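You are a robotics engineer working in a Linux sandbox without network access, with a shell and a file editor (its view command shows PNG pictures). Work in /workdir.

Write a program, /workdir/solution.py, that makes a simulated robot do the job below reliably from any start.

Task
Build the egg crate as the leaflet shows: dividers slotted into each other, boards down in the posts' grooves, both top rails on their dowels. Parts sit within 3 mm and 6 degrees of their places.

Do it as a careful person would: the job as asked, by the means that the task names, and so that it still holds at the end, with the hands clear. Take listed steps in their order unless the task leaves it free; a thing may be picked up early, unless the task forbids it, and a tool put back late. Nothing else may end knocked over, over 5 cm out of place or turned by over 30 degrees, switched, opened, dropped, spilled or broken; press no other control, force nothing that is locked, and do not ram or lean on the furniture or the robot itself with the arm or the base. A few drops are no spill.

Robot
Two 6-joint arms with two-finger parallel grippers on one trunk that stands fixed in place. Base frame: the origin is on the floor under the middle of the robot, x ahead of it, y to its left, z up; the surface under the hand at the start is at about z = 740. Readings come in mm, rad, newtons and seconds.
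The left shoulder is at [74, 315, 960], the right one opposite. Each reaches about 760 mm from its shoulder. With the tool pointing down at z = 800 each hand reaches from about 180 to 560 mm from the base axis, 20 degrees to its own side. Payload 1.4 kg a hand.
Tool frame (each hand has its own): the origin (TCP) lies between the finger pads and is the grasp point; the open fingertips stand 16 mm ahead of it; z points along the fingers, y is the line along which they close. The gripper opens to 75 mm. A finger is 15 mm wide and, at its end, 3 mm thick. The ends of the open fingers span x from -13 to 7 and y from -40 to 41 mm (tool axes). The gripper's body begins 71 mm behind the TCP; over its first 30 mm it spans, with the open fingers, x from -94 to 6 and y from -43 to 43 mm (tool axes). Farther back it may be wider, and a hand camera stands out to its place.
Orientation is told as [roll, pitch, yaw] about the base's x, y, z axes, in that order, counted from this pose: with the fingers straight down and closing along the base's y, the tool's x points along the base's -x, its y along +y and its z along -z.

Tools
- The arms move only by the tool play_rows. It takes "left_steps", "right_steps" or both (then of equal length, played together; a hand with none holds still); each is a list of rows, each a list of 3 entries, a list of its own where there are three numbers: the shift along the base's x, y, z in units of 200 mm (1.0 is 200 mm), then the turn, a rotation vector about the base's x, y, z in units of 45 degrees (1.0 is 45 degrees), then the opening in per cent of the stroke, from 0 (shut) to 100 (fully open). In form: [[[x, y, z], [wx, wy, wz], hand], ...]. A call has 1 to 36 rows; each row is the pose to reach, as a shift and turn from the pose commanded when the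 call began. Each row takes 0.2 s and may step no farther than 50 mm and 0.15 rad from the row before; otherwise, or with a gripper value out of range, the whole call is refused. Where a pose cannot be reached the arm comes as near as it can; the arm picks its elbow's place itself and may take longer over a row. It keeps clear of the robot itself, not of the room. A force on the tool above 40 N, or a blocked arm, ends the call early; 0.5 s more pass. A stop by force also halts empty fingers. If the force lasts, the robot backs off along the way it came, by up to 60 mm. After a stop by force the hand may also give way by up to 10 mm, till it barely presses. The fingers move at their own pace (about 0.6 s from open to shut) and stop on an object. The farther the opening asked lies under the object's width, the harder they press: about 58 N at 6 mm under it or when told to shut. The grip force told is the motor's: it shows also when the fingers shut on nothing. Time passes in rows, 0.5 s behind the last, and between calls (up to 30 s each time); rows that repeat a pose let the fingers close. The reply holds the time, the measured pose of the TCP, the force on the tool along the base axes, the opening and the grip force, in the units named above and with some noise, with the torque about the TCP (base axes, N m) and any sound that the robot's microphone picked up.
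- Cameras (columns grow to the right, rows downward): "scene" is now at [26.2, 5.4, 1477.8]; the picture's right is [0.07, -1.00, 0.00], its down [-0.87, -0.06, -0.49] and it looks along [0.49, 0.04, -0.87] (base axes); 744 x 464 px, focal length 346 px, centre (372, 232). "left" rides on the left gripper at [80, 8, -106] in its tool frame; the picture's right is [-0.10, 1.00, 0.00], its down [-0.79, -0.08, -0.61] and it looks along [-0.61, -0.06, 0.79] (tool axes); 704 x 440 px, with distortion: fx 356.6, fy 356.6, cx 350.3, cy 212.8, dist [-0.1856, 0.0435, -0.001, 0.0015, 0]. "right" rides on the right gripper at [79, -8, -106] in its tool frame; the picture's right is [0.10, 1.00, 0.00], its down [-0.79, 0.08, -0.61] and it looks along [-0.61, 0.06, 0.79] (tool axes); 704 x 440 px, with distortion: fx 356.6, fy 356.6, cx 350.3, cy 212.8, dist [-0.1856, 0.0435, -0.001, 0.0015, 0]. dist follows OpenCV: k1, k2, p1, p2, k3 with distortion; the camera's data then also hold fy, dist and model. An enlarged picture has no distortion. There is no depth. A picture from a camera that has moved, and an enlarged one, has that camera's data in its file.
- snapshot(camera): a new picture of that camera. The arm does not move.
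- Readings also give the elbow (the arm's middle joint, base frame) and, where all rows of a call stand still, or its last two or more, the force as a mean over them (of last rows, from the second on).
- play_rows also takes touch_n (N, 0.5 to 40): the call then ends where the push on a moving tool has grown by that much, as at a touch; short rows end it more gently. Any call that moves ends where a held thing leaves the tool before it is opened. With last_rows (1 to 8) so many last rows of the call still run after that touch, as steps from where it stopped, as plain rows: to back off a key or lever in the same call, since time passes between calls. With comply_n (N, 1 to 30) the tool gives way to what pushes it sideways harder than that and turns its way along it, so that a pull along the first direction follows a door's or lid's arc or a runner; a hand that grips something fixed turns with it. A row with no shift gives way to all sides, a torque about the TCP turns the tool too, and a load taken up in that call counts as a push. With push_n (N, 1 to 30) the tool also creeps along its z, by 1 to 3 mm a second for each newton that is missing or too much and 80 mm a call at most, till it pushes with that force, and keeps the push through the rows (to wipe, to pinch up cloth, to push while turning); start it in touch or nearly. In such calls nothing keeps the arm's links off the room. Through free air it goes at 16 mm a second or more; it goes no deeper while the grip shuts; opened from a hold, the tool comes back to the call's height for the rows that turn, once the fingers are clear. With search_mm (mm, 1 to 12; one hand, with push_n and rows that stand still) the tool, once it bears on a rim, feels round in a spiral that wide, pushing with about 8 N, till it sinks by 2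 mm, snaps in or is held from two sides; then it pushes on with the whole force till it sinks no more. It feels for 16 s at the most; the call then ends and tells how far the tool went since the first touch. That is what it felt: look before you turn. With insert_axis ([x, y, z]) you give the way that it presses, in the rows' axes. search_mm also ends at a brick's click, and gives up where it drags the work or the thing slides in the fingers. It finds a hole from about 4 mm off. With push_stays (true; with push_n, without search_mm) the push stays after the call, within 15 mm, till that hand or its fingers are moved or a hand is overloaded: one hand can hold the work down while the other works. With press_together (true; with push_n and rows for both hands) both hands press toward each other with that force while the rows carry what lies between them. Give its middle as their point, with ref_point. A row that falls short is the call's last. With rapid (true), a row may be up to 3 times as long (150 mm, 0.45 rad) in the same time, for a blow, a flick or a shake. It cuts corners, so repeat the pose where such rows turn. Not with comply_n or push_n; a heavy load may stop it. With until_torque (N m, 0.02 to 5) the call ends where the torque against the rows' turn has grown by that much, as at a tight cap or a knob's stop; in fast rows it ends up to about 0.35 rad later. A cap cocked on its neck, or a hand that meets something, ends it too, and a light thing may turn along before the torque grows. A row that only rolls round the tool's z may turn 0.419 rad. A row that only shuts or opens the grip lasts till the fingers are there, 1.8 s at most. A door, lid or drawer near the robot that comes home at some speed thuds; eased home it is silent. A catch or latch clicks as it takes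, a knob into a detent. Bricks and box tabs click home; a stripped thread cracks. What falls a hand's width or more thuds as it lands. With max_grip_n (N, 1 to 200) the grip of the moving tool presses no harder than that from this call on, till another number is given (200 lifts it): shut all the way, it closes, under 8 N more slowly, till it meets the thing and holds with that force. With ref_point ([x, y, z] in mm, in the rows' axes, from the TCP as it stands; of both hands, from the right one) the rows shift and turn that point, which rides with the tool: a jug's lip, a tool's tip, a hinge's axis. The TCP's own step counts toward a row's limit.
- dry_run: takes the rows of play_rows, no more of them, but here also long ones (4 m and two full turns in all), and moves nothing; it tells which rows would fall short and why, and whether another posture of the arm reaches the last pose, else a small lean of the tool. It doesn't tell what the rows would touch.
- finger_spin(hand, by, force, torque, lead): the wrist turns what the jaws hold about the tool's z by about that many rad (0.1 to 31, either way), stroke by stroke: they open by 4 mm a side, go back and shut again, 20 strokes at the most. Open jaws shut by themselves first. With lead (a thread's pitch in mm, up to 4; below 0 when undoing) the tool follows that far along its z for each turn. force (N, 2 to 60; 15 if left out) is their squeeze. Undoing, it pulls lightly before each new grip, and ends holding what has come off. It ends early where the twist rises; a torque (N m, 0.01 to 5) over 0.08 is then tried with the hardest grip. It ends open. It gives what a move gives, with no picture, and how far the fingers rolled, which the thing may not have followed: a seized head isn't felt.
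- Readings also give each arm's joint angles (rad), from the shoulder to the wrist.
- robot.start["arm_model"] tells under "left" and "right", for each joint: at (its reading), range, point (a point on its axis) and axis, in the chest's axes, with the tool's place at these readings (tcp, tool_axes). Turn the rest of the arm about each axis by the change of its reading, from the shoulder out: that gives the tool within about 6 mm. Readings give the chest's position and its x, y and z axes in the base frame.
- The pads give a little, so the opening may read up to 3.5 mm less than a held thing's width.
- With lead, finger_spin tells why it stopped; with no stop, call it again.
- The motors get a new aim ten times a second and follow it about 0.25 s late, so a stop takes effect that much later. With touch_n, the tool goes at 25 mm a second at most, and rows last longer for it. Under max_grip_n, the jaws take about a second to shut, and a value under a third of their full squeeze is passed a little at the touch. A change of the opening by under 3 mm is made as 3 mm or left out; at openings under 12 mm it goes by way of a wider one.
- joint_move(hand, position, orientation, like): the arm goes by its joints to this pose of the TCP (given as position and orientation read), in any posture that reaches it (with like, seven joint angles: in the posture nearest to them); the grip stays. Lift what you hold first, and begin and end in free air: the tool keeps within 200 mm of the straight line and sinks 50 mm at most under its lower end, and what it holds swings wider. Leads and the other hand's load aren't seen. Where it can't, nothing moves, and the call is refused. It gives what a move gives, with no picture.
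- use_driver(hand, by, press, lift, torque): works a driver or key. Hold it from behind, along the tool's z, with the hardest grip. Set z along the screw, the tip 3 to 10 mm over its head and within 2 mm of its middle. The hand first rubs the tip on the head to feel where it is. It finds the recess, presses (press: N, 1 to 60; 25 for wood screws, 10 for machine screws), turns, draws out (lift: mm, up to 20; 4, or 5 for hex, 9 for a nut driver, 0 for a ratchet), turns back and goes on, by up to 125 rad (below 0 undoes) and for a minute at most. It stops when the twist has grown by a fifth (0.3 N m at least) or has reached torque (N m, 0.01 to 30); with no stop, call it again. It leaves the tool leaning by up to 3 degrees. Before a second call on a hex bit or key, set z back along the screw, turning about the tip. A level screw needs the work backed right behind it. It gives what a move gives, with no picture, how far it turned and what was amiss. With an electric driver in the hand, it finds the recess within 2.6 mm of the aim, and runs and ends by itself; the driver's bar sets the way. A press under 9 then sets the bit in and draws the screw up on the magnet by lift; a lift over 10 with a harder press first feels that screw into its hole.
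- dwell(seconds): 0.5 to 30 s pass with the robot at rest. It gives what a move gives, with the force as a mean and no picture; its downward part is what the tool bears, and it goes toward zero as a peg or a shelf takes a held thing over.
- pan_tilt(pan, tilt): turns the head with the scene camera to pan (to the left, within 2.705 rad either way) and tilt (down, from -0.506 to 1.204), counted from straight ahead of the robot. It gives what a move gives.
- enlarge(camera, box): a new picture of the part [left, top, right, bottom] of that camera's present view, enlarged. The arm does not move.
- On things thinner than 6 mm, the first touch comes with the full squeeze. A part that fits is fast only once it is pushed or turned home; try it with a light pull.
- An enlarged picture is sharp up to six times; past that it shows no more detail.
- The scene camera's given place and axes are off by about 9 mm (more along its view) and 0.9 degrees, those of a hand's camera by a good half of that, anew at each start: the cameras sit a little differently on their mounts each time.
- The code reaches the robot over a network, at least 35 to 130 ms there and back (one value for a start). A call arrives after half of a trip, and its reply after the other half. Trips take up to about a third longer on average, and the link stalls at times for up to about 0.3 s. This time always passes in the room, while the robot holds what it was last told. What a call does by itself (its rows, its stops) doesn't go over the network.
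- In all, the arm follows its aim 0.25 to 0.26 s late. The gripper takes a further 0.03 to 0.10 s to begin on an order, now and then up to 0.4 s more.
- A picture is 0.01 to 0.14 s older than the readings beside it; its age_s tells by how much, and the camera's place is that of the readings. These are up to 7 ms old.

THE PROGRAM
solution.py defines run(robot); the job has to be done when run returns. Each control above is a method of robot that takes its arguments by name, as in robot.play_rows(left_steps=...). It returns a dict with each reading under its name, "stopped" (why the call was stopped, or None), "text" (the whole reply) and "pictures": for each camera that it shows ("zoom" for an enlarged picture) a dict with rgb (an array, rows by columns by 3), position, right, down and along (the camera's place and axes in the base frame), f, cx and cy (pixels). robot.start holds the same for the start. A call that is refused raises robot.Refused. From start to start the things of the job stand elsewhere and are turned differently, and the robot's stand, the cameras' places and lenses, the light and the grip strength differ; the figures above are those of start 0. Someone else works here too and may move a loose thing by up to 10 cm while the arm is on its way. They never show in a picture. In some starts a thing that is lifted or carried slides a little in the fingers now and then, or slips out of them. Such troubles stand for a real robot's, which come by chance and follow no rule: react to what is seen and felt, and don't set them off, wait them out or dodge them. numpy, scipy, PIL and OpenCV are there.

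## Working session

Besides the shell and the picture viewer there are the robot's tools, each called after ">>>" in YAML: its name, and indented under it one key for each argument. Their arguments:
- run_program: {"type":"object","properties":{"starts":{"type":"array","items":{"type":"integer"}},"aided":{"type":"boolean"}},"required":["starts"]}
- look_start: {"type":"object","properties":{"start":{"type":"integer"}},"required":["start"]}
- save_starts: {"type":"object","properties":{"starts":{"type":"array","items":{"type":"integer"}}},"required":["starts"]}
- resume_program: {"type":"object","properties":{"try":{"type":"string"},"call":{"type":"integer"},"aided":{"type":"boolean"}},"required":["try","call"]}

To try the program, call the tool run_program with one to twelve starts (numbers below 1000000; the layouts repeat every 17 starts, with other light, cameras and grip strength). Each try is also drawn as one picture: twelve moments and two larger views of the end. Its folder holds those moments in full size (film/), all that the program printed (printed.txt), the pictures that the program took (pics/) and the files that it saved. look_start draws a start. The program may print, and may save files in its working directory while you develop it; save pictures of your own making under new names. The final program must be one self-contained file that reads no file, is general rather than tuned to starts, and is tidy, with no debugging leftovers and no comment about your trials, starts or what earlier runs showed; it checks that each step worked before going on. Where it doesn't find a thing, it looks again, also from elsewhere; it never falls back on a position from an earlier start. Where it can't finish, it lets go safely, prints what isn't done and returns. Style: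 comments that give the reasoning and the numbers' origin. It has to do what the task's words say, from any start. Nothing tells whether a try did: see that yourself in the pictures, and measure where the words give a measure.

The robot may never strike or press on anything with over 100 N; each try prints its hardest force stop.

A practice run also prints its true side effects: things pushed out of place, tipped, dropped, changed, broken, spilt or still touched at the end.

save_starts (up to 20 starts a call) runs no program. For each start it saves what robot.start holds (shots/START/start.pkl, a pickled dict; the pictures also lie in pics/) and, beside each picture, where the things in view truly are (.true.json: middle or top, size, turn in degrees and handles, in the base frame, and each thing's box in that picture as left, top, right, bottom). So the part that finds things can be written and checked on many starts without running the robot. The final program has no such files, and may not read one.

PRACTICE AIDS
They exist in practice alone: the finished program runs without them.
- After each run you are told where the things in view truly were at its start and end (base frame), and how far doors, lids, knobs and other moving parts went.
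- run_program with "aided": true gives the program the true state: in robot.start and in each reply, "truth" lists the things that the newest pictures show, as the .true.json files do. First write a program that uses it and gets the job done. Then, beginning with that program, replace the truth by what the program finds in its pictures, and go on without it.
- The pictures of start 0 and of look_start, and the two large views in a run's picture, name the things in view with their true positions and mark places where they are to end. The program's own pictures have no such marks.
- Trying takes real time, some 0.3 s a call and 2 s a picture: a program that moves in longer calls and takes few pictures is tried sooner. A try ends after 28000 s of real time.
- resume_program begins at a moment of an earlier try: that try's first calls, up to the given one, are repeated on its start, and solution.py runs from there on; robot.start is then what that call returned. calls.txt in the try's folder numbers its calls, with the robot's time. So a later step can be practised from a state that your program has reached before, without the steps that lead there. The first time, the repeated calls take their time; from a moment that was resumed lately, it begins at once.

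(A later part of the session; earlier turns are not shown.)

```bash
cd /workdir && cat src/37* src/40* src/45*
```

```text
# ----------------------------------------------------------------------------
# Finding a part that has fallen: it may lie any way round, on or between the other things
# ----------------------------------------------------------------------------
def first_hits(view, pixels, bodies):
    """How far along the view each pixel meets a body or else the table, which body (or -1), and where."""
    T = view.camera.world
    rays = view.rays(pixels) @ T[:3, :3].T
    depth, owner = (TABLE - T[2, 3]) / np.minimum(rays[:, 2], -1e-3), np.full(len(rays), -1)
    for i, body in enumerate(bodies):
        back = inv(body.world)
        start, scale = apply(back, T[:3, 3]), 1 / (back[:3, :3] @ rays.T + 1e-9)
        for box in body.shape.boxes:
            t = (box - start)[:, :, None] * scale
            enter, leave = np.minimum(*t).max(0), np.maximum(*t).min(0)
            hit = (enter < leave) & (enter > 0) & (enter < depth)
            depth[hit], owner[hit] = enter[hit], i
    return depth, owner, T[:3, 3] + rays * depth[:, None]


def height_chart(bodies):
    """The height of the highest thing over each cell of the table."""
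    chart = np.full((len(GRID_X), len(GRID_Y)), TABLE, np.float32)
    boxes = [apply(body.world, box_points(*box, 1e3)) for body in bodies for box in body.shape.boxes]
    for points in sorted(boxes, key=lambda points: points[:, 2].max()):
        cells = ((points[:, 1::-1] - (GRID_Y[0], GRID_X[0])) / CELL).round().astype(np.int32)
        cv2.fillConvexPoly(chart, cv2.convexHull(cells), float(points[:, 2].max()))
    return chart


@cache
def box_faces(kind):
    """Points on the faces of a part's main box, about its middle, with their normals and shares of the broadest face."""
    rows = []
    for axis, side in product(range(3), (-1, 1)):
        ticks = [((np.arange(n) + 0.5) / n - 0.5) * extent for extent in kind.size for n in [min(int(extent / 14) + 1, 8)]]
        ticks[axis] = [side * kind.size[axis] / 2]
        points = list(product(*ticks))
        rows += [(*p, *side * np.eye(3)[axis], kind.size.min() / kind.size[axis] / len(points)) for p in points]
    return np.array(rows, np.float32)


class Clues:
    """What a view shows beyond the known things: a part's colour where another should be, and edges of nothing known."""

    def __init__(self, view, kind, known, screens, open_table):
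        self.view, self.kind = view, kind
        pixels = np.stack(np.meshgrid(*(np.arange(0, n, 2.0) for n in view.size)), -1)
        depth, owner, spots = (a.reshape(*pixels.shape[:2], -1).squeeze() for a in first_hits(view, pixels, known + screens))
        clear = view.inside(pixels, 0)
        table = clear & (owner < 0) & (on_grid(open_table, spots) > 0)
        shares = {name: share[::2, ::2] for name, share in colour_shares(view, pixels[table if table.any() else clear])[0].items()}
        self.gain = (shares[kind.colour] - shares["table"]) * table
        for i, thing in enumerate(known):
            self.gain += (shares[kind.colour] - shares[thing.kind.colour or "dark"]) * (owner == i)
        self.depth = np.where(clear, depth, 0)
        explained = np.zeros_like(view.blind)
        u, v = Marks(view, known, known + screens, pitch=2).uv.round().astype(int).T
        explained[v, u] = 1
        foreign = cv2.resize(((owner < 0) & ~table | (owner >= len(known))).astype(np.uint8), view.size)
        self.distances = edge_distances(view, view.blind | foreign | cv2.dilate(explained, np.ones((5, 5))))
        outline = Shape().block(-kind.size / 2, kind.size / 2).samples
        self.outline = outline[outline[:, 13] % int(kind.size.max() / 14) == 0].astype(np.float32)

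    def score(self, poses, blur):
        """For poses of the main box's middle; about 1 each for a whole face of its colour and for all its edges."""
        to_camera = (inv(self.view.camera.world) @ poses).astype(np.float32)
        R, t = to_camera[:, :3, :3].transpose(0, 2, 1), to_camera[:, None, :3, 3]
        sight = unit(-t @ to_camera[:, :3, :3])[:, 0]

        def shown(points):
            local = points @ R + t
            uv = self.view.pixels(local)
            u, v = np.moveaxis(np.clip(uv, 0, self.view.size - 2).round().astype(int), -1, 0)
            return uv, u, v, (np.abs(uv - np.stack([u, v], -1)).max(-1) < 1) & (local[..., 2] < self.depth[v // 2, u // 2] + 8)

        faces = box_faces(self.kind)
        _, u, v, seen = shown(faces[:, :3])
        colour = (self.gain[v // 2, u // 2] * seen * np.maximum(sight @ faces[:, 3:6].T, 0)) @ faces[:, 6]
        uv, u, v, seen = shown(self.outline[:, :3])
        seen &= np.maximum(sight @ self.outline[:, 6:9].T, sight @ self.outline[:, 9:12].T) > 0
        along = self.view.pixels((self.outline[:, :3] + self.outline[:, 3:6]) @ R + t) - uv
        way = np.round(np.arctan2(-along[..., 0], along[..., 1]) * 8 / np.pi).astype(int) % 8
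        width = np.maximum(blur * self.view.f[0] / np.abs(t[..., 2]), 1.2)
        near = 1 / (1 + (self.distances[way, v, u] / width) ** 2)
        return colour + 2 * ((near - 0.25) * seen).mean(1)


def locate(kind, clues, chart, last, reach, rng, count=40000):
    """The pose that explains the clues best, and its score. last is where the part was, reach how far it may have got.

    Tumbled poses are let down on the chart of heights; the best of them then climb in ever smaller steps."""
    middle, hull = last @ kind.middle, box_faces(kind)[:, :3]
    broad = SQUARE_TURNS[np.abs(SQUARE_TURNS[:, 2, kind.size.argmin()]).argmax()]
    tilts = rng.normal(size=(count, 3)) * (1, 1, 0) * rng.choice((0.01, 0.15, 0.4, 1.0), (count, 1))
    turn = Rotation.from_rotvec(tilts) * Rotation.from_rotvec(np.outer(rng.uniform(0, 2 * np.pi, count), EZ))
    poses = np.tile(middle, (count, 1, 1))
    poses[:, :3, :3] = turn.as_matrix() @ broad
    poses[:, :2, 3] += rng.normal(size=(count, 2)) * reach

    def lowest(poses):
        """How far each pose is above the things under it, and above the table."""
        points = hull @ poses[:, :3, :3].transpose(0, 2, 1) + poses[:, None, :3, 3]
        return (points[..., 2] - on_grid(chart, points)).min(1), points[..., 2].min(1) - TABLE

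    def stirred(poses, step):
        out = poses.copy()
        size = step * rng.uniform(0.2, 1.3, (len(poses), 1)) * (rng.random((len(poses), 6)) < 0.6)
        twists = rng.normal(size=(len(poses), 6)) * size
        # A turn about each axis moves the farthest corner by about a step.
        out[:, :3, :3] = poses[:, :3, :3] @ Rotation.from_rotvec(
            twists[:, 3:] * 2 / np.maximum(np.roll(kind.size, 1), np.roll(kind.size, 2))).as_matrix()
        out[:, :3, 3] += np.einsum("nij,nj->ni", poses[:, :3, :3], twists[:, :3])
        return out

    def worth(poses, blur):
        scores = np.concatenate([sum(c.score(some, blur) for c in clues) for some in np.array_split(poses, len(poses) // 4000 + 1)])
        over, above = lowest(poses)
        return scores - 0.02 * (np.maximum(over - 6, 0) + 3 * np.maximum(-above - 1, 0))

    # Some have dropped straight down, and some have slipped in between the things.
    poses[:count // 8] = stirred(np.tile(middle, (count // 8, 1, 1)), 10)
    over, above = lowest(poses)
    poses[:, 2, 3] -= over + (above - over) * np.clip(rng.uniform(-2, 1.5, count), 0, 1)
    poses[0] = middle
    for blur, seeds in ((8, 300), (8, 300), (6, 200), (5, 120), (4, 80), (3, 50), (2, 30), (1.5, 20), (1, 12), (0.7, 8)):
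        poses = poses[np.argsort(-worth(poses, blur))[:seeds]]
        for _ in range(3):
            family = np.concatenate([poses, stirred(np.tile(poses, (3000 // seeds, 1, 1)), 1.5 * blur)])
            scores = worth(family, blur).reshape(-1, seeds)
            poses = family[scores.argmax(0) * seeds + np.arange(seeds)]
    scores = scores.max(0)
    return poses[scores.argmax()] @ inv(kind.middle), scores.max()
# ----------------------------------------------------------------------------
# The arm's geometry. Joints, alike for both arms and all 0 with the upper arm upright and the rest
# ahead: turn about z, three pitches about y, the wrist's swing about z, the roll about the tool.
# Lengths and ranges are those of robot.start["arm_model"].
# ----------------------------------------------------------------------------
LINKS = np.array([(0, 0, 0), (20, 0, 0), (0, 0, 264), (245, 0, 60), (74, 0, 0), (0, 0, 0)], float)
AXES = [2, 1, 1, 1, 2, 0]
FLANGE = pose((166.3, 0, -44), [(0, 0, 1), (0, 1, 0), (-1, 0, 0)])
# The turn stops where the arm would pass the trunk. The elbow stops 26 degrees short of straight:
# beyond that the robot bends it by itself, by about a degree at each call.
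LOW = np.array([-110, -88, -50, -88, -88, -118]) * DEG
HIGH = np.array([110, 118, 84, 88, 88, 118]) * DEG
DOWN = np.diag([-1.0, 1.0, -1.0])  # the tool's axes at orientation [0, 0, 0]


def about(axis, angle):
    """Poses that turn about a coordinate axis, for angles of any array shape."""
    T = np.tile(np.eye(4), (*np.shape(angle), 1, 1))
    i, j = (axis + 1) % 3, (axis + 2) % 3
    T[..., i, i] = T[..., j, j] = np.cos(angle)
    T[..., j, i] = np.sin(angle)
    T[..., i, j] = -np.sin(angle)
    return T


def chain(shoulder, q):
    """The poses of the six links and of the tool."""
    frames, T = [], shoulder
    for i in range(6):
        T = T @ pose(LINKS[i]) @ about(AXES[i], q[..., i])
        frames.append(T)
    return frames + [T @ FLANGE]


def joints_for(shoulder, tool):
    """The joint angles, elbow up, for tool poses; out of reach the elbow comes out beyond its range."""
    T = inv(shoulder) @ tool @ inv(FLANGE)
    x, y, z = np.moveaxis(T[..., :3, 3], -1, 0)
    turn = np.arctan2(y, x)
    R = about(2, -turn) @ T
    # The pitch is counted from straight down, so that it never has to wrap.
    pitch = QUARTER + np.arctan2(-R[..., 0, 0], -R[..., 2, 0])
    swing = np.arcsin(np.clip(R[..., 1, 0], -1, 1))
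    roll = np.arctan2(-R[..., 1, 2], R[..., 1, 1])
    out = np.hypot(x, y) - LINKS[1, 0] - LINKS[4, 0] * np.cos(pitch)
    up = z + LINKS[4, 0] * np.sin(pitch)
    upper, fore = LINKS[2, 2], np.linalg.norm(LINKS[3])
    cosine = (out ** 2 + up ** 2 - upper ** 2 - fore ** 2) / (2 * upper * fore)
    bend = np.arccos(np.clip(cosine, -1, 1)) - np.maximum(cosine - 1, 0)
    lean = np.arctan2(out, up) - np.arctan2(fore * np.sin(bend), upper + fore * np.cos(bend))
    elbow = bend - np.arctan2(LINKS[3, 0], LINKS[3, 2])
    return np.stack([turn, lean, elbow, pitch - lean - elbow, swing, roll], -1)


def headroom(q):
    """How far the nearest joint is from the end of its range; a stretched elbow needs 1 degree a mm."""
    return np.minimum((q - LOW) * [1, 1, 0.5, 1, 1, 1], HIGH - q).min(-1)


def drawn_in(q):
    """Joint angles with an overstretched elbow bent into its range; the tool keeps its direction."""
    excess = np.maximum(LOW[2] - q[..., 2:3], 0)
    return np.clip(q + excess * [0, -0.5, 1, -0.5, 0, 0], LOW, HIGH)


def point_slopes(frames, points):
    """The velocities of points on the tool for each joint: points by 3 by 6."""
    axes = np.array([T[:3, axis] for T, axis in zip(frames, AXES)])
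    origins = np.array([T[:3, 3] for T in frames[:6]])
    return np.cross(axes, np.reshape(points, (-1, 1, 3)) - origins).transpose(0, 2, 1)


def tool_pose(p, heading, tilt):
    """Fingers down and leaning by tilt towards the heading; the camera is on the other side."""
    return pose(p, rot((0, 0, heading)) @ rot((0, -tilt, 0)) @ DOWN)


# ----------------------------------------------------------------------------
# The gripper's outline in the tool's axes, measured in pictures of the hands
# ----------------------------------------------------------------------------
STROKE, TIP = 75.0, 16.0
# A finger is a plate, straight on the camera's side at x = 7: z, its far edge's x, its thickness.
FINGER = np.array([(TIP, -7, 2.0), (-11, -28, 6.0), (-40, -52, 17), (-52, -68, 21.5), (-65, -92, 23.3), (-73, -94, 23.3)])


@cache
def gripper_balls(opening):
    """Balls (x, y, z, radius) that cover the hand, small and close together at the fingertips."""
    balls = []
    for z in (16, 12, 8, 3, -2, -8, -14, -21, -28, -36, -45, -55):
        far, thick = (np.interp(-z, -FINGER[:, 0], FINGER[:, k]) for k in (1, 2))
        for x in np.linspace(far, 7, 4 if z > 0 else 6):
            balls += [(x, side * (opening / 2 + y), z, 0) for side in (-1, 1) for y in (0, thick)]
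    wide = max(opening / 2 + 12, 32)
    balls += [(x, y, -78, 14) for x in (-82, -57, -31, -5) for y in np.linspace(-wide, wide, 4)]
    balls += [(-44, 0, z, 42) for z in (-120, -160, -200)]
    balls += [(x, 0, -120, 10) for x in (15, 35, 55)] + [(85, 0, -112, 22)]
    return np.array(balls)


def arm_balls(frames):
    """Balls that cover the upper arm and the forearm."""
    shoulder, elbow, wrist = (frames[i][..., :3, 3] for i in (1, 2, 3))
    centres = [a + (b - a) * s for a, b in ((shoulder, elbow), (elbow, wrist)) for s in (0.25, 0.5, 0.75, 1)]
    centres = np.stack(centres, -2)
    return np.concatenate([centres, np.full((*centres.shape[:-1], 1), 55.0)], -1)


def carried(tools, balls):
    """Balls in the tool's axes, brought to tool poses."""
    centres = balls[:, :3] @ np.swapaxes(tools[..., :3, :3], -1, -2) + tools[..., None, :3, 3]
    return np.concatenate([centres, np.broadcast_to(balls[:, 3:], (*centres.shape[:-1], 1))], -1)


def clearance(balls, bodies, table=TABLE, enough=30.0):
    """The smallest gap between each set of balls and the table or the bodies' boxes."""
    row = balls.reshape(-1, 4)
    gap = np.minimum(row[:, 2] - row[:, 3] - table, enough)
    for body in bodies:
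        T, boxes = body.world, body.shape.boxes
        lo, hi = boxes[:, 0].min(0), boxes[:, 1].max(0)
        local = (row[:, :3] - T[:3, 3]) @ T[:3, :3]
        near = np.flatnonzero((np.maximum(lo - local, local - hi).max(1) < row[:, 3] + enough))
        for lo, hi in boxes if len(near) else []:
            beyond = np.maximum(lo - local[near], local[near] - hi)
            distance = np.linalg.norm(np.maximum(beyond, 0), axis=1) + np.minimum(beyond.max(1), 0)
            gap[near] = np.minimum(gap[near], distance - row[near, 3])
    return gap.reshape(balls.shape[:-1]).min(-1)


def finger_corners(opening, side, rows):
    return np.array([(x, side * (opening / 2 + y), z) for z, far, thick in FINGER[rows]
                     for x in (far, 7) for y in (0, thick)])


def fingers_shape(opening):
    """The fingertips' outline as the hand's own camera sees it: the near outer edge and the pad's far edge."""
    shape = Shape()
    for side in (-1, 1):
        outer = [(7, thick, z) for z, _, thick in FINGER[:2]]
        inner = [(7, 0, TIP)] + [(far, 0, z) for z, far, _ in FINGER[:2]]
        for line in (outer, inner):
            line = (np.array(line) + (0, opening / 2 + 0.25, 0)) * (1, side, 1)
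            shape.edges += [(a, b, EX, EX, False) for a, b in zip(line, line[1:])]
    return shape


def box_points(lo, hi, step):
    """Points about step apart on the edges of a box."""
    ticks = [np.linspace(a, b, int((b - a) / step) + 2) for a, b in zip(lo, hi)]
    points = np.stack(np.meshgrid(*ticks), -1).reshape(-1, 3)
    return points[((points == lo) | (points == hi)).sum(1) >= 2]


# Boxes that cover the arm in pictures: (link, corner, corner). The first is the gripper's slide.
COVERS = [(link, box_points(np.array(lo, float), np.array(hi, float), 25)) for link, lo, hi in [
    (6, (-96, -46, -95), (7, 46, -63)), (6, (-76, -32, -170), (-12, 32, -90)), (6, (-20, -20, -138), (108, 20, -92)),
    (3, (-40, -42, -45), (112, 42, 95)), (2, (-45, -52, -45), (285, 52, 105)), (1, (-50, -58, -60), (50, 58, 310))]]
# ----------------------------------------------------------------------------
# Driving a soft arm with friction, whose readings are off by degrees
# ----------------------------------------------------------------------------
ROW = 0.2
# Measured on the arms: how far a joint trails its command in steady motion; the shortest pulse that
# moves it at all, forth and back, with what each N m of load adds to that; the share of the rest
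# of a pulse that it then follows, and how much that scatters.
TRAIL = np.array([0.42, 1.5, 0.9, 1.35, 1.15, 0.7]) * DEG
BREAKAWAY = np.array([[0.7, 0.28, 0.85, 1.34, 1.26, 0.91], [0.7, 0.1, 1.4, 1.46, 1.26, 0.91]]) * DEG
LOAD_FRICTION, LOAD_HELP = np.array([[0, 0.19, 0, 0.14, 0, 0], [0, 0.05, 0, 0.22, 0, 0]]) * DEG
FOLLOWS = np.array([0.85, 1.0, 0.77, 0.78, 0.74, 0.73])
SCATTER = np.array([0.07, 0.11, 0.16, 0.16, 0.13, 0.1]) * DEG
STIFFNESS = np.array([80, 80, 80, 10, 10, 10]) * 1000.0  # N mm per rad, from the give under known loads
PLAY = np.array([0.16, 0, 0, 0, 0.09, 0.1]) * DEG  # gravity takes up the play of the three pitch joints
SUBSETS = (np.arange(1, 64)[:, None] >> np.arange(6)) & 1 > 0


class Halt(Exception):
    """Something that the step in hand cannot go on from."""


def gravity_torques(frames):
    """The weight's torque on each joint in N m, with rough masses: it only scales the fitted sag."""
    at = [T[..., :3, 3] for T in frames]
    hand = at[6] - 40 * frames[6][..., :3, 0] - 85 * frames[6][..., :3, 2]
    loads = [(1, (at[1] + at[2]) / 2, 0.0137), (2, (at[2] + at[3]) / 2, 0.0098), (3, (at[3] + at[4]) / 2, 0.0044),
             (4, at[4], 0.0039), (5, hand, 0.0069)]
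    return np.stack([sum((np.cross(c - at[j], -EZ * weight) * frames[j][..., :3, AXES[j]]).sum(-1)
                         for link, c, weight in loads if link >= j) for j in range(6)], -1)


class Arm:
    def __init__(self, robot, name):
        self.robot, self.name = robot, name
        self.side = 1 if name == "left" else -1
        x, y, _ = robot.start["arm_model"][name]["point"][0]
        self.shoulder = pose((x, y, round(robot.start["chest position"][2])))
        # The readings' errors, estimated from pictures as the work goes on: joint offsets, sag per
        # N m, the place of the shoulder and that of the fingers on the flange.
        self.errors = np.zeros(24)
        self.errors[9] = 0.4 * DEG
        self.doubt = np.diag(np.r_[np.full(6, 1.8 * DEG), np.array([0.01, 0.1, 0.15, 0.4, 0.3, 0.3]) * DEG,
                                   spread((12, 12, 7), 0.5), spread(2, 0.6)] ** 2)
        self.stickiness = np.zeros((2, 6))  # what this arm needs beyond BREAKAWAY
        self.hand, self.held, self.grip = Frame(np.eye(4)), None, 100.0
        self.q = self.aim = self.partner = None
        self.slack = np.zeros(6)
        self.read(robot.start)
        self.aim, self.in_step = self.q, False
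        given = inv(chain(self.shoulder, self.q)[-1]) @ given_pose(robot.start["pictures"][name])
        self.camera = Frame(given, parent=self.hand)

    # -- where the hand truly is
    def bias(self, q, errors):
        return errors[:6] + errors[6:12] * gravity_torques(chain(self.shoulder, q)) + self.slack

    def links(self, q, errors=None):
        """The true poses of the links and the tool at the readings q."""
        errors = self.errors if errors is None else errors
        frames = chain(nudge(self.shoulder, errors[12:18]), q + self.bias(q, errors))
        return frames[:6] + [nudge(frames[6], errors[18:])]

    def solve(self, tools):
        """The readings at which the tool truly has these poses."""
        q = joints_for(nudge(self.shoulder, self.errors[12:18]), tools @ inv(nudge(np.eye(4), self.errors[18:])))
        return q - self.bias(q - self.errors[:6], self.errors)

    def error_slopes(self):
        here = self.links(self.q)[-1]
        return np.array([twist_between(here, self.links(self.q, self.errors + 1e-4 * e)[-1])
                         for e in np.eye(24)]).T * 1e4

    def hand_doubt(self):
        H = self.error_slopes()
        return H @ self.doubt @ H.T

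    def learn(self, covariance, widen):
        """Takes over the hand's pose as fitted to pictures, with hand_doubt() * widen as prior (a Kalman step)."""
        self.doubt = self.doubt * widen
        H = self.error_slopes()
        prior = H @ self.doubt @ H.T
        gain = self.doubt @ H.T @ np.linalg.inv(prior)
        self.doubt = self.doubt - gain @ (prior - covariance) @ gain.T
        for _ in range(2):
            self.errors = self.errors + gain @ twist_between(self.links(self.q)[-1], self.hand.local)
        self.hand.local = self.links(self.q)[-1]

    def read(self, reply):
        R = Rotation.from_euler("xyz", reply[self.name + "_orientation"]).as_matrix() @ DOWN
        before, self.q = self.q, joints_for(self.shoulder, pose(reply[self.name + "_position"], R))
        self.width = reply[self.name + "_gripper_width"]
        if before is not None:
            moved = self.q - before
            self.slack = np.clip(self.slack - moved, -PLAY, PLAY)
            # What the model leaves out, about 0.1 degrees a joint, changes as the arm moves.
            self.doubt[:6, :6] += np.eye(6) * (0.1 * DEG) ** 2 * min(1, 0.001 + np.abs(moved).max() / 0.2)
        self.hand.local = self.links(self.q)[-1]

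    def has_lost(self):
        """The thinnest part reads 3 mm between the pads."""
        return self.held is not None and self.width < 1.2

    # -- commands
    def play(self, aims, **options):
        """Commands one row for each set of joint angles. Tells whether all rows ran."""
        limit = 3 if options.get("rapid") else 1
        rows = []
        for aim in np.clip(aims, LOW - [0, 0, 6 * DEG, 0, 0, 0], HIGH):
            last = rows[-1] if rows else self.aim
            step = twist_between(*chain(self.shoulder, np.array([last, aim]))[-1])
            parts = int(max(np.linalg.norm(step[:3]) / 47, np.linalg.norm(step[3:]) / 0.14) / limit) + 1
            rows += [last + (aim - last) * (i + 1) / parts for i in range(parts)]
        for i in range(0, len(rows), 36):
            origin, *tools = chain(self.shoulder, np.array([self.aim] + rows[i:i + 36]))[-1]
            steps = [[((T[:3, 3] - origin[:3, 3]) / 200).tolist(),
                      (rotvec(T[:3, :3] @ origin[:3, :3].T) / (45 * DEG)).tolist(), self.grip] for T in tools]
            reply = self.robot.play_rows(**{self.name + "_steps": steps}, **options)
            self.read(reply)
            self.partner.read(reply)
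            self.aim = rows[i:i + 36][-1]
            if reply["stopped"]:
                print(f"The {self.name} arm stopped: {reply['stopped']}")
                self.aim, self.in_step = self.q, False
            if "left the tool" in (reply["stopped"] or "") or self.has_lost() or self.partner.has_lost():
                raise Halt("a part has slipped out of the fingers")
            if reply["stopped"]:
                return False
        return True

    def synchronise(self):
        """Rows count from the commanded pose, which no reading tells; a joint move sets it anew."""
        T = chain(self.shoulder, self.q)[-1]
        try:
            reply = self.robot.joint_move(hand=self.name, position=T[:3, 3].tolist(),
                                          orientation=Rotation.from_matrix(T[:3, :3] @ DOWN).as_euler("xyz").tolist())
        except self.robot.Refused:
            return
        self.aim, self.in_step = self.q, True
        self.read(reply)

    def open_to(self, opening):
        self.grip = float(np.clip(100 * opening / STROKE, 0, 100))
        return self.play([self.q] * 3)

    def follow(self, path, speed=200.0, push=np.zeros(6)):
        """Runs through joint angles at about speed mm/s, each command ahead by what friction holds back."""
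        path = np.vstack([self.q, path])
        tools = chain(self.shoulder, path)[-1]
        legs = np.maximum(np.linalg.norm(np.diff(tools[:, :3, 3], axis=0), axis=1),
                          np.abs(np.diff(path, axis=0)).max(1) * 330)
        way = np.r_[0, np.cumsum(legs + 1e-6)]
        count = int(way[-1] / (speed * ROW)) + 3
        pace = np.minimum(np.minimum(np.arange(count), np.arange(count)[::-1]) + 0.7, 2.5)
        marks = np.r_[0, np.cumsum(pace)] / pace.sum() * way[-1]
        q = np.stack([np.interp(marks, way, joint) for joint in path.T], 1)
        # A joint that has next to no way to go is better left sticking.
        left = np.array([q[min(i + 3, count)] - q[max(i - 3, 0)] for i in range(1, count + 1)])
        lead = TRAIL * np.sign(np.diff(q, axis=0)) * (np.abs(left) > 0.15 * DEG)
        return self.play(np.vstack([q[1:] + lead, q[-1] + lead[-1], q[-1]]) + push)

    def line(self, start, goal, count=8):
        """Joint angles along the straight way between two true tool poses."""
        turn = rotvec(goal[:3, :3] @ start[:3, :3].T)
        return self.solve(np.array([pose(start[:3, 3] + s * (goal[:3, 3] - start[:3, 3]), rot(s * turn) @ start[:3, :3])
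                                    for s in np.arange(1, count + 1) / count]))

    def glide(self, goal, speed=60.0, **options):
        return self.follow(self.line(self.hand.world, goal), speed, **options)

    def pressing(self, force, point):
        """The lead of the joints' commands that makes a point of the hand exert a force."""
        return force @ point_slopes(self.links(self.q), point)[0] / STIFFNESS

    def pulse(self, change):
        """Moves joints by little: a short command past their friction, then back to where they should be."""
        way = (change < 0).astype(int), np.arange(6)
        load = gravity_torques(chain(self.shoulder, self.q))
        breakaway = (BREAKAWAY + self.stickiness)[way] + LOAD_FRICTION * np.abs(load) - LOAD_HELP * load * np.sign(change)
        size = breakaway + np.abs(change) / FOLLOWS
        before = self.q
        done = self.play([before + np.sign(change) * size] * 2 + [before + change], rapid=True)
        short = (np.abs(change) - (self.q - before) * np.sign(change)) * (change != 0)
        stuck = (change != 0) & (np.abs(self.q - before) < 0.08 * DEG)
        self.stickiness[way] += np.clip(0.35 * short / FOLLOWS, -0.2 * DEG, 0.2 * DEG) + 0.05 * DEG * stuck
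        self.stickiness = np.clip(self.stickiness, -0.6 * DEG, 0.8 * DEG)
        return done

    def settle(self, goal, measure, pulses=12):
        """Pulses the tool towards goal till measure @ (its twist from there) is within 1 in every row."""
        caution, last, best = 1.0, np.inf, np.inf
        for attempt in range(pulses + 1):
            miss = measure @ twist_between(goal, self.hand.world)
            worst = np.abs(miss).max()
            best = min(best, worst)
            # A miss that has grown and stays is a sign of contact, which more pulses only make worse.
            if worst < 1 or attempt == pulses or min(worst, last) > best + 3 and attempt:
                return worst
            caution, last = caution * 0.4 if 0.8 < worst / last < 1.25 else 1.0, worst
            frames = self.links(self.q)
            axes = np.array([T[:3, axis] for T, axis in zip(frames, AXES)]).T
            slopes = measure @ np.vstack([goal[:3, :3].T @ point_slopes(frames, frames[6][:3, 3])[0],
                                          goal[:3, :3].T @ axes])
            # Every joint that moves adds its own scatter, so as few are moved as will do, more if it stalls.
            options = []
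            for used in SUBSETS:
                A = slopes[:, used]
                reach = (A * A).sum(0)
                change = np.zeros(6)
                change[used] = -np.linalg.solve(A.T @ A + np.diag(0.04 * reach + 1.0), A.T @ miss)
                scatter = (reach * (SCATTER[used] ** 2 + (0.2 * change[used]) ** 2)).sum()
                options.append((((miss + slopes @ change) ** 2).sum() + caution * scatter, change))
            if not self.pulse(min(options, key=lambda option: option[0])[1]):
                return np.inf
```

```bash
cd /workdir && cat src/50*
```

```text
# ----------------------------------------------------------------------------
# What is where: the arms, the cameras and the things, kept up to date from pictures
# ----------------------------------------------------------------------------
class Changed(Halt):
    """The pictures don't show a thing where it was."""

    def __init__(self, thing=None):
        super().__init__(f"the {thing.name} is not where it was" if thing else "things have moved")
        self.thing = thing


def corners(thing, margin=0.0):
    boxes = thing.shape.boxes
    return apply(thing.world, box_points(boxes[:, 0].min(0) - margin, boxes[:, 1].max(0) + margin, 1e3))


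def outline_balls(thing, step=10):
    """Points on the edges of a thing's box, in its own axes, as balls of no size."""
    boxes = thing.shape.boxes
    return np.pad(box_points(boxes[:, 0].min(0), boxes[:, 1].max(0), step), ((0, 0), (0, 1)))


class Bench:
    def __init__(self, robot):
        self.robot, self.rng = robot, np.random.default_rng(0)
        self.left, self.right = self.arms = Arm(robot, "left"), Arm(robot, "right")
        self.left.partner, self.right.partner = self.right, self.left
        self.things, self.missing, self.marks = [], [], []
        self.floor = self.head = self.open_table = None
        self.wide = {arm.name: View(robot.start["pictures"][arm.name], arm.camera) for arm in self.arms}
        # The plate that carries the arms may overhang the table.
        self.trunk = Frame(np.eye(4), Shape().solid((-300, -520, 800), (175, 520, 865)))

    def family(self, thing):
        return [t for t in self.things if t.rides_on(thing)]

    def strangers(self, *frames):
        return [t for t in self.things if not any(t.rides_on(frame) for frame in frames)]

    # -- pictures
    def view(self, arm=None, points=None):
        """A picture from a hand or the head, enlarged on the points if there are any, the arms masked."""
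        name, camera = (arm.name, arm.camera) if arm else ("scene", self.head)
        if points is None:
            picture = self.robot.snapshot(camera=name)["pictures"][name]
        else:
            size, uv = self.wide[name].size, self.wide[name].project(points)
            half = np.clip((np.ptp(uv, axis=0) / size).max(), 1 / 6, 0.98) * size / 2
            centre = np.clip((uv.min(0) + uv.max(0)) / 2, half + 1, size - half - 1)
            box = np.r_[centre - half, centre + half].round(1).tolist()
            picture = self.robot.enlarge(camera=name, box=box)["pictures"]["zoom"]
        view = View(picture, camera)
        self.mask(view)
        return view

    def close_up(self, thing):
        return self.view(None, np.vstack([corners(t, 15) for t in self.family(thing)]))

    def mask(self, view):
        view.cover(np.zeros_like(view.blind))
        for arm in self.arms:
            frames, own = arm.links(arm.q), view.camera is arm.camera
            lumps = [apply(frames[6], finger_corners(arm.width, side, rows))
                     for side in (-1, 1) for rows in ([0, 1], [1, 2], [2, 3, 4, 5])]
            lumps += [apply(frames[link], points) for link, points in (COVERS[:1] if own else COVERS)]
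            margin = 1.2 if own else 2 + np.sqrt(np.trace(arm.hand_doubt()[:3, :3]))
            for lump in lumps:
                local = apply(inv(view.camera.world), lump)
                local = local[local[:, 2] > 20]
                if len(local) > 2:
                    hull = cv2.convexHull(view.pixels(local).round().astype(np.int32))
                    cv2.fillConvexPoly(view.blind, hull, 1)
                    cv2.polylines(view.blind, [hull], True, 1, int(2 * margin * view.f[0] / local[:, 2].mean()) + 1)

    def look(self, views, *wanted):
        """Fits the hands and the things to the views. The wanted things have to show, each near where it was."""
        shown = [t for t in self.things if any(view.faces(corners(t, 20)) for view in views)]
        screens = shown + [self.trunk]
        arms = [arm for arm in self.arms if arm.held or any(view.camera is arm.camera for view in views)]
        free = {arm.hand: arm.hand_doubt() for arm in arms}
        for thing in shown:
            if thing in wanted or thing.parent is self.floor and self.floor in wanted:
                free[thing] = thing.doubt + thing.wander
            elif thing.parent is None:
                free[thing] = thing.doubt + thing.wander / (1 if any(t.rides_on(thing) for t in wanted) else 25)
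        before = {frame: frame.local for frame in free}
        means = {frame: local if getattr(frame, "place", None) is None else frame.place for frame, local in before.items()}
        widened = dict.fromkeys(free, 1)
        standing = [t for t in shown if not any(t.rides_on(arm.hand) for arm in arms)]
        for arm in arms:
            hunt([view for view in views if view.camera is arm.camera], standing, screens, arm.hand, free[arm.hand],
                 self.rng)
        self.marks, doubts = fit(views, shown, screens, free, (3, 1.5, 1), means)
        # What fits badly or is restless is sought farther afield, and stays there if it fits better.
        for widen in (1, 12):
            found = False
            for frame in sorted(free, key=lambda f: f.parent is not None):
                count, share = support(self.marks, frame)
                watched = frame in wanted or frame not in shown
                if count > 15 and (share < (0.72 if widen == 1 else 0.6 if watched else 0.45)
                                   or widen == 1 and frame in shown and frame.restless):
                    loose = (free[frame] + (doubt(2, 0.5) if frame not in shown else frame.wander)) * widen
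                    if self.seek(views, shown, screens, frame, loose):
                        found, widened[frame] = True, 4 * widen
                        means[frame] = frame.local
            if found:
                self.marks, doubts = fit(views, shown, screens, {f: C * widened[f] for f, C in free.items()},
                                         (2, 1), means)
        missing = [t for t in wanted if not self.shows(t)]
        if missing or any(len(m.uv) > 60 and support([m])[1] < 0.35 for m in self.marks if m.view is views[0]):
            for frame in free:
                frame.local = before[frame]
            raise Changed(*missing[:1])
        for arm in arms:
            arm.learn(doubts[arm.hand], widened[arm.hand])
        for thing in shown:
            if thing in free and thing.place is None:
                thing.doubt = doubts[thing]

    def seek(self, views, shown, screens, frame, loose):
        """Tries a frame all over its covariance; tells whether it has found a clearly better pose."""
        start = frame.local
        own = [view for view in views if view.camera.rides_on(frame)]
        bodies = [t for t in shown if t.rides_on(frame) != bool(own)]
        views = own or views
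        old = merit(fit(views, bodies, screens, {frame: loose}, (1,))[0], frame)
        frame.local = start
        hunt(views, bodies, screens, frame, loose, self.rng, tries=800)
        marks, _ = fit(views, bodies, screens, {frame: loose}, (2, 1))
        if merit(marks, frame) > old + 3 + 0.03 * support(marks, frame)[0]:
            return True
        frame.local = start
        return False

    def shows(self, thing):
        count, share = support(self.marks, thing)
        return count >= 15 and share > 0.45

    # -- the first look round
    def find_kit(self):
        """Finds the floor, the racks with their parts and the rails, and the head camera's true place."""
        for pan, tilt in ((0, 0.98), (0.12, 0.9), (-0.12, 1.06)):
            self.robot.pan_tilt(pan=pan, tilt=tilt)
            self.robot.dwell(seconds=0.5)
            picture = self.robot.snapshot(camera="scene")["pictures"]["scene"]
            self.head, self.things = Frame(given_pose(picture)), []
            wide = self.wide["scene"] = View(picture, self.head)
            self.mask(wide)
            survey, found = Survey(wide), []
            for kind in [FLOOR, *RACKS, RAIL, RAIL]:
                thing = Thing(kind, flat(0, 0, FLOOR_TOP if kind is FLOOR else TABLE))
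                family = [thing] + [Thing(stocked, local, thing) for stocked, local in kind.stock]
                for part in family[1:]:
                    # A post has little play in its block; a board can slide and lean in its ribs.
                    part.doubt = doubt((0.5, 0.5, 0.1), (0.5, 0.5, 2)) if part.kind is POST else doubt(
                        (2, 0.4, 0.1), (2, 0.1, 0.3))
                    part.wander = part.doubt / 2
                found.append(search(survey, thing, family, self.things, self.rng))
                self.things += family
            if all(found):
                break
        else:
            raise Halt("the kit could not be found")
        self.floor = self.things[0]
        tops = [t for t in self.things if t.parent is None]
        views = [self.close_up(top) for top in tops[:4]]
        # The known sizes and the level table give the camera's height and lean.
        free = {self.head: doubt(10, 1), **{t: sliding(30, 5) for t in tops}}
        fit([wide], self.things, self.things, free, (2, 1))
        fit([wide] + views, self.things, self.things, free, (4, 2, 1))
        for post in (t for t in self.things if t.kind is POST):
            self.turn_to_fit(post, views, upright=True)
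        self.marks, _ = fit([wide] + views, self.things, self.things, free, (1.5, 1))
        self.open_table = Survey(wide).open_table(self.things)

    def turn_to_fit(self, part, views, upright=False):
        """Colour doesn't tell which way grooves and slots face; the edges do. What has neither is taken as upright."""
        options, start = [], part.local
        for turn in part.kind.alike():
            part.local = start @ turn
            marks = [Marks(view, [part], self.things, pitch=3) for view in views]
            marks = [m for m in marks if len(m.uv)]
            for m in marks:
                m.search(3)
            count, share = support(marks)
            worth = count * (share - 0.55) + 3 * np.allclose(turn, np.eye(4))
            options.append((worth + 1e4 * part.world[2, 2] * (upright or part.kind in (SIDE, END, RAIL)), part.local))
        part.local = max(options, key=lambda option: option[0])[1]
        # Its covariances count in its own axes.
        carry = carrying(inv(part.local) @ start)
        part.doubt, part.wander = carry @ part.doubt @ carry.T, carry @ part.wander @ carry.T

    def find_fingers(self, arm, views):
        """The camera sits some millimetres off its given place on the hand; the fingers' outline tells where."""
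        fingers = Frame(np.eye(4), fingers_shape(arm.width), arm.hand)
        loose, given = doubt((4, 4, 7), 0.1), arm.camera.local
        for view in views:
            view.cover(np.zeros_like(view.blind))
        hunt(views, [fingers], [], arm.camera, loose, self.rng)
        marks, _ = fit(views, [fingers], [], {arm.camera: loose}, (3, 1.5, 1), {arm.camera: given})
        for view in views:
            self.mask(view)
        return support(marks)[1]

    # -- looking round again
    def lose(self, part):
        part.attach(None)
        part.place = None
        self.things.remove(part)
        self.missing.append(part)

    def confirm(self, thing):
        with suppress(Changed):
            self.look([self.close_up(thing)], thing)
            return True
        return False

    def take_stock(self, suspect):
        """Finds again what has been moved on the table. Parts that don't show, and a suspect one, go missing."""
        survey = Survey(self.view())
        for top in [t for t in self.things if t.parent is None]:
            family, before = self.family(top), top.local
            if not self.confirm(top):
                top.doubt = sliding(3, 1.5, before)
                if not (search(survey, top, family, self.strangers(top), self.rng) and self.confirm(top)):
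                    top.local = before
                    if top.kind in LEAFLET:
                        self.lose(top)
                    continue
                suspect = None if suspect in family else suspect
            for part in (t for t in family if t.kind in LEAFLET):
                count, share = support(self.marks, part)
                if part is suspect or count > 30 and share < 0.3:
                    self.lose(part)

    def clues(self, view, kind):
        return Clues(view, kind, self.things, [self.trunk], self.open_table)

    def adopt(self, part):
        """Takes a fallen part, as found, back among the things; it rides on what it lies on."""
        self.missing.remove(part)
        self.things.append(part)
        part.fallen, part.restless = True, False
        part.doubt, part.wander = doubt(2, 2, part.kind.middle), doubt(0.7, 0.7, part.kind.middle)
        middle = part.world @ part.kind.middle
        heights = apply(middle, box_points(-part.kind.size / 2, part.kind.size / 2, 1e3))[:, 2] - TABLE
        if np.sort(heights)[3] < 3.5:
            part.rest_on_table()
        elif heights.min() > 4:
            for top in (t for t in self.things if t.kind not in LEAFLET):
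                if (np.abs(apply(inv(top.world), middle[:3, 3])) < top.shape.boxes[0, 1])[:2].all():
                    part.attach(top)
```

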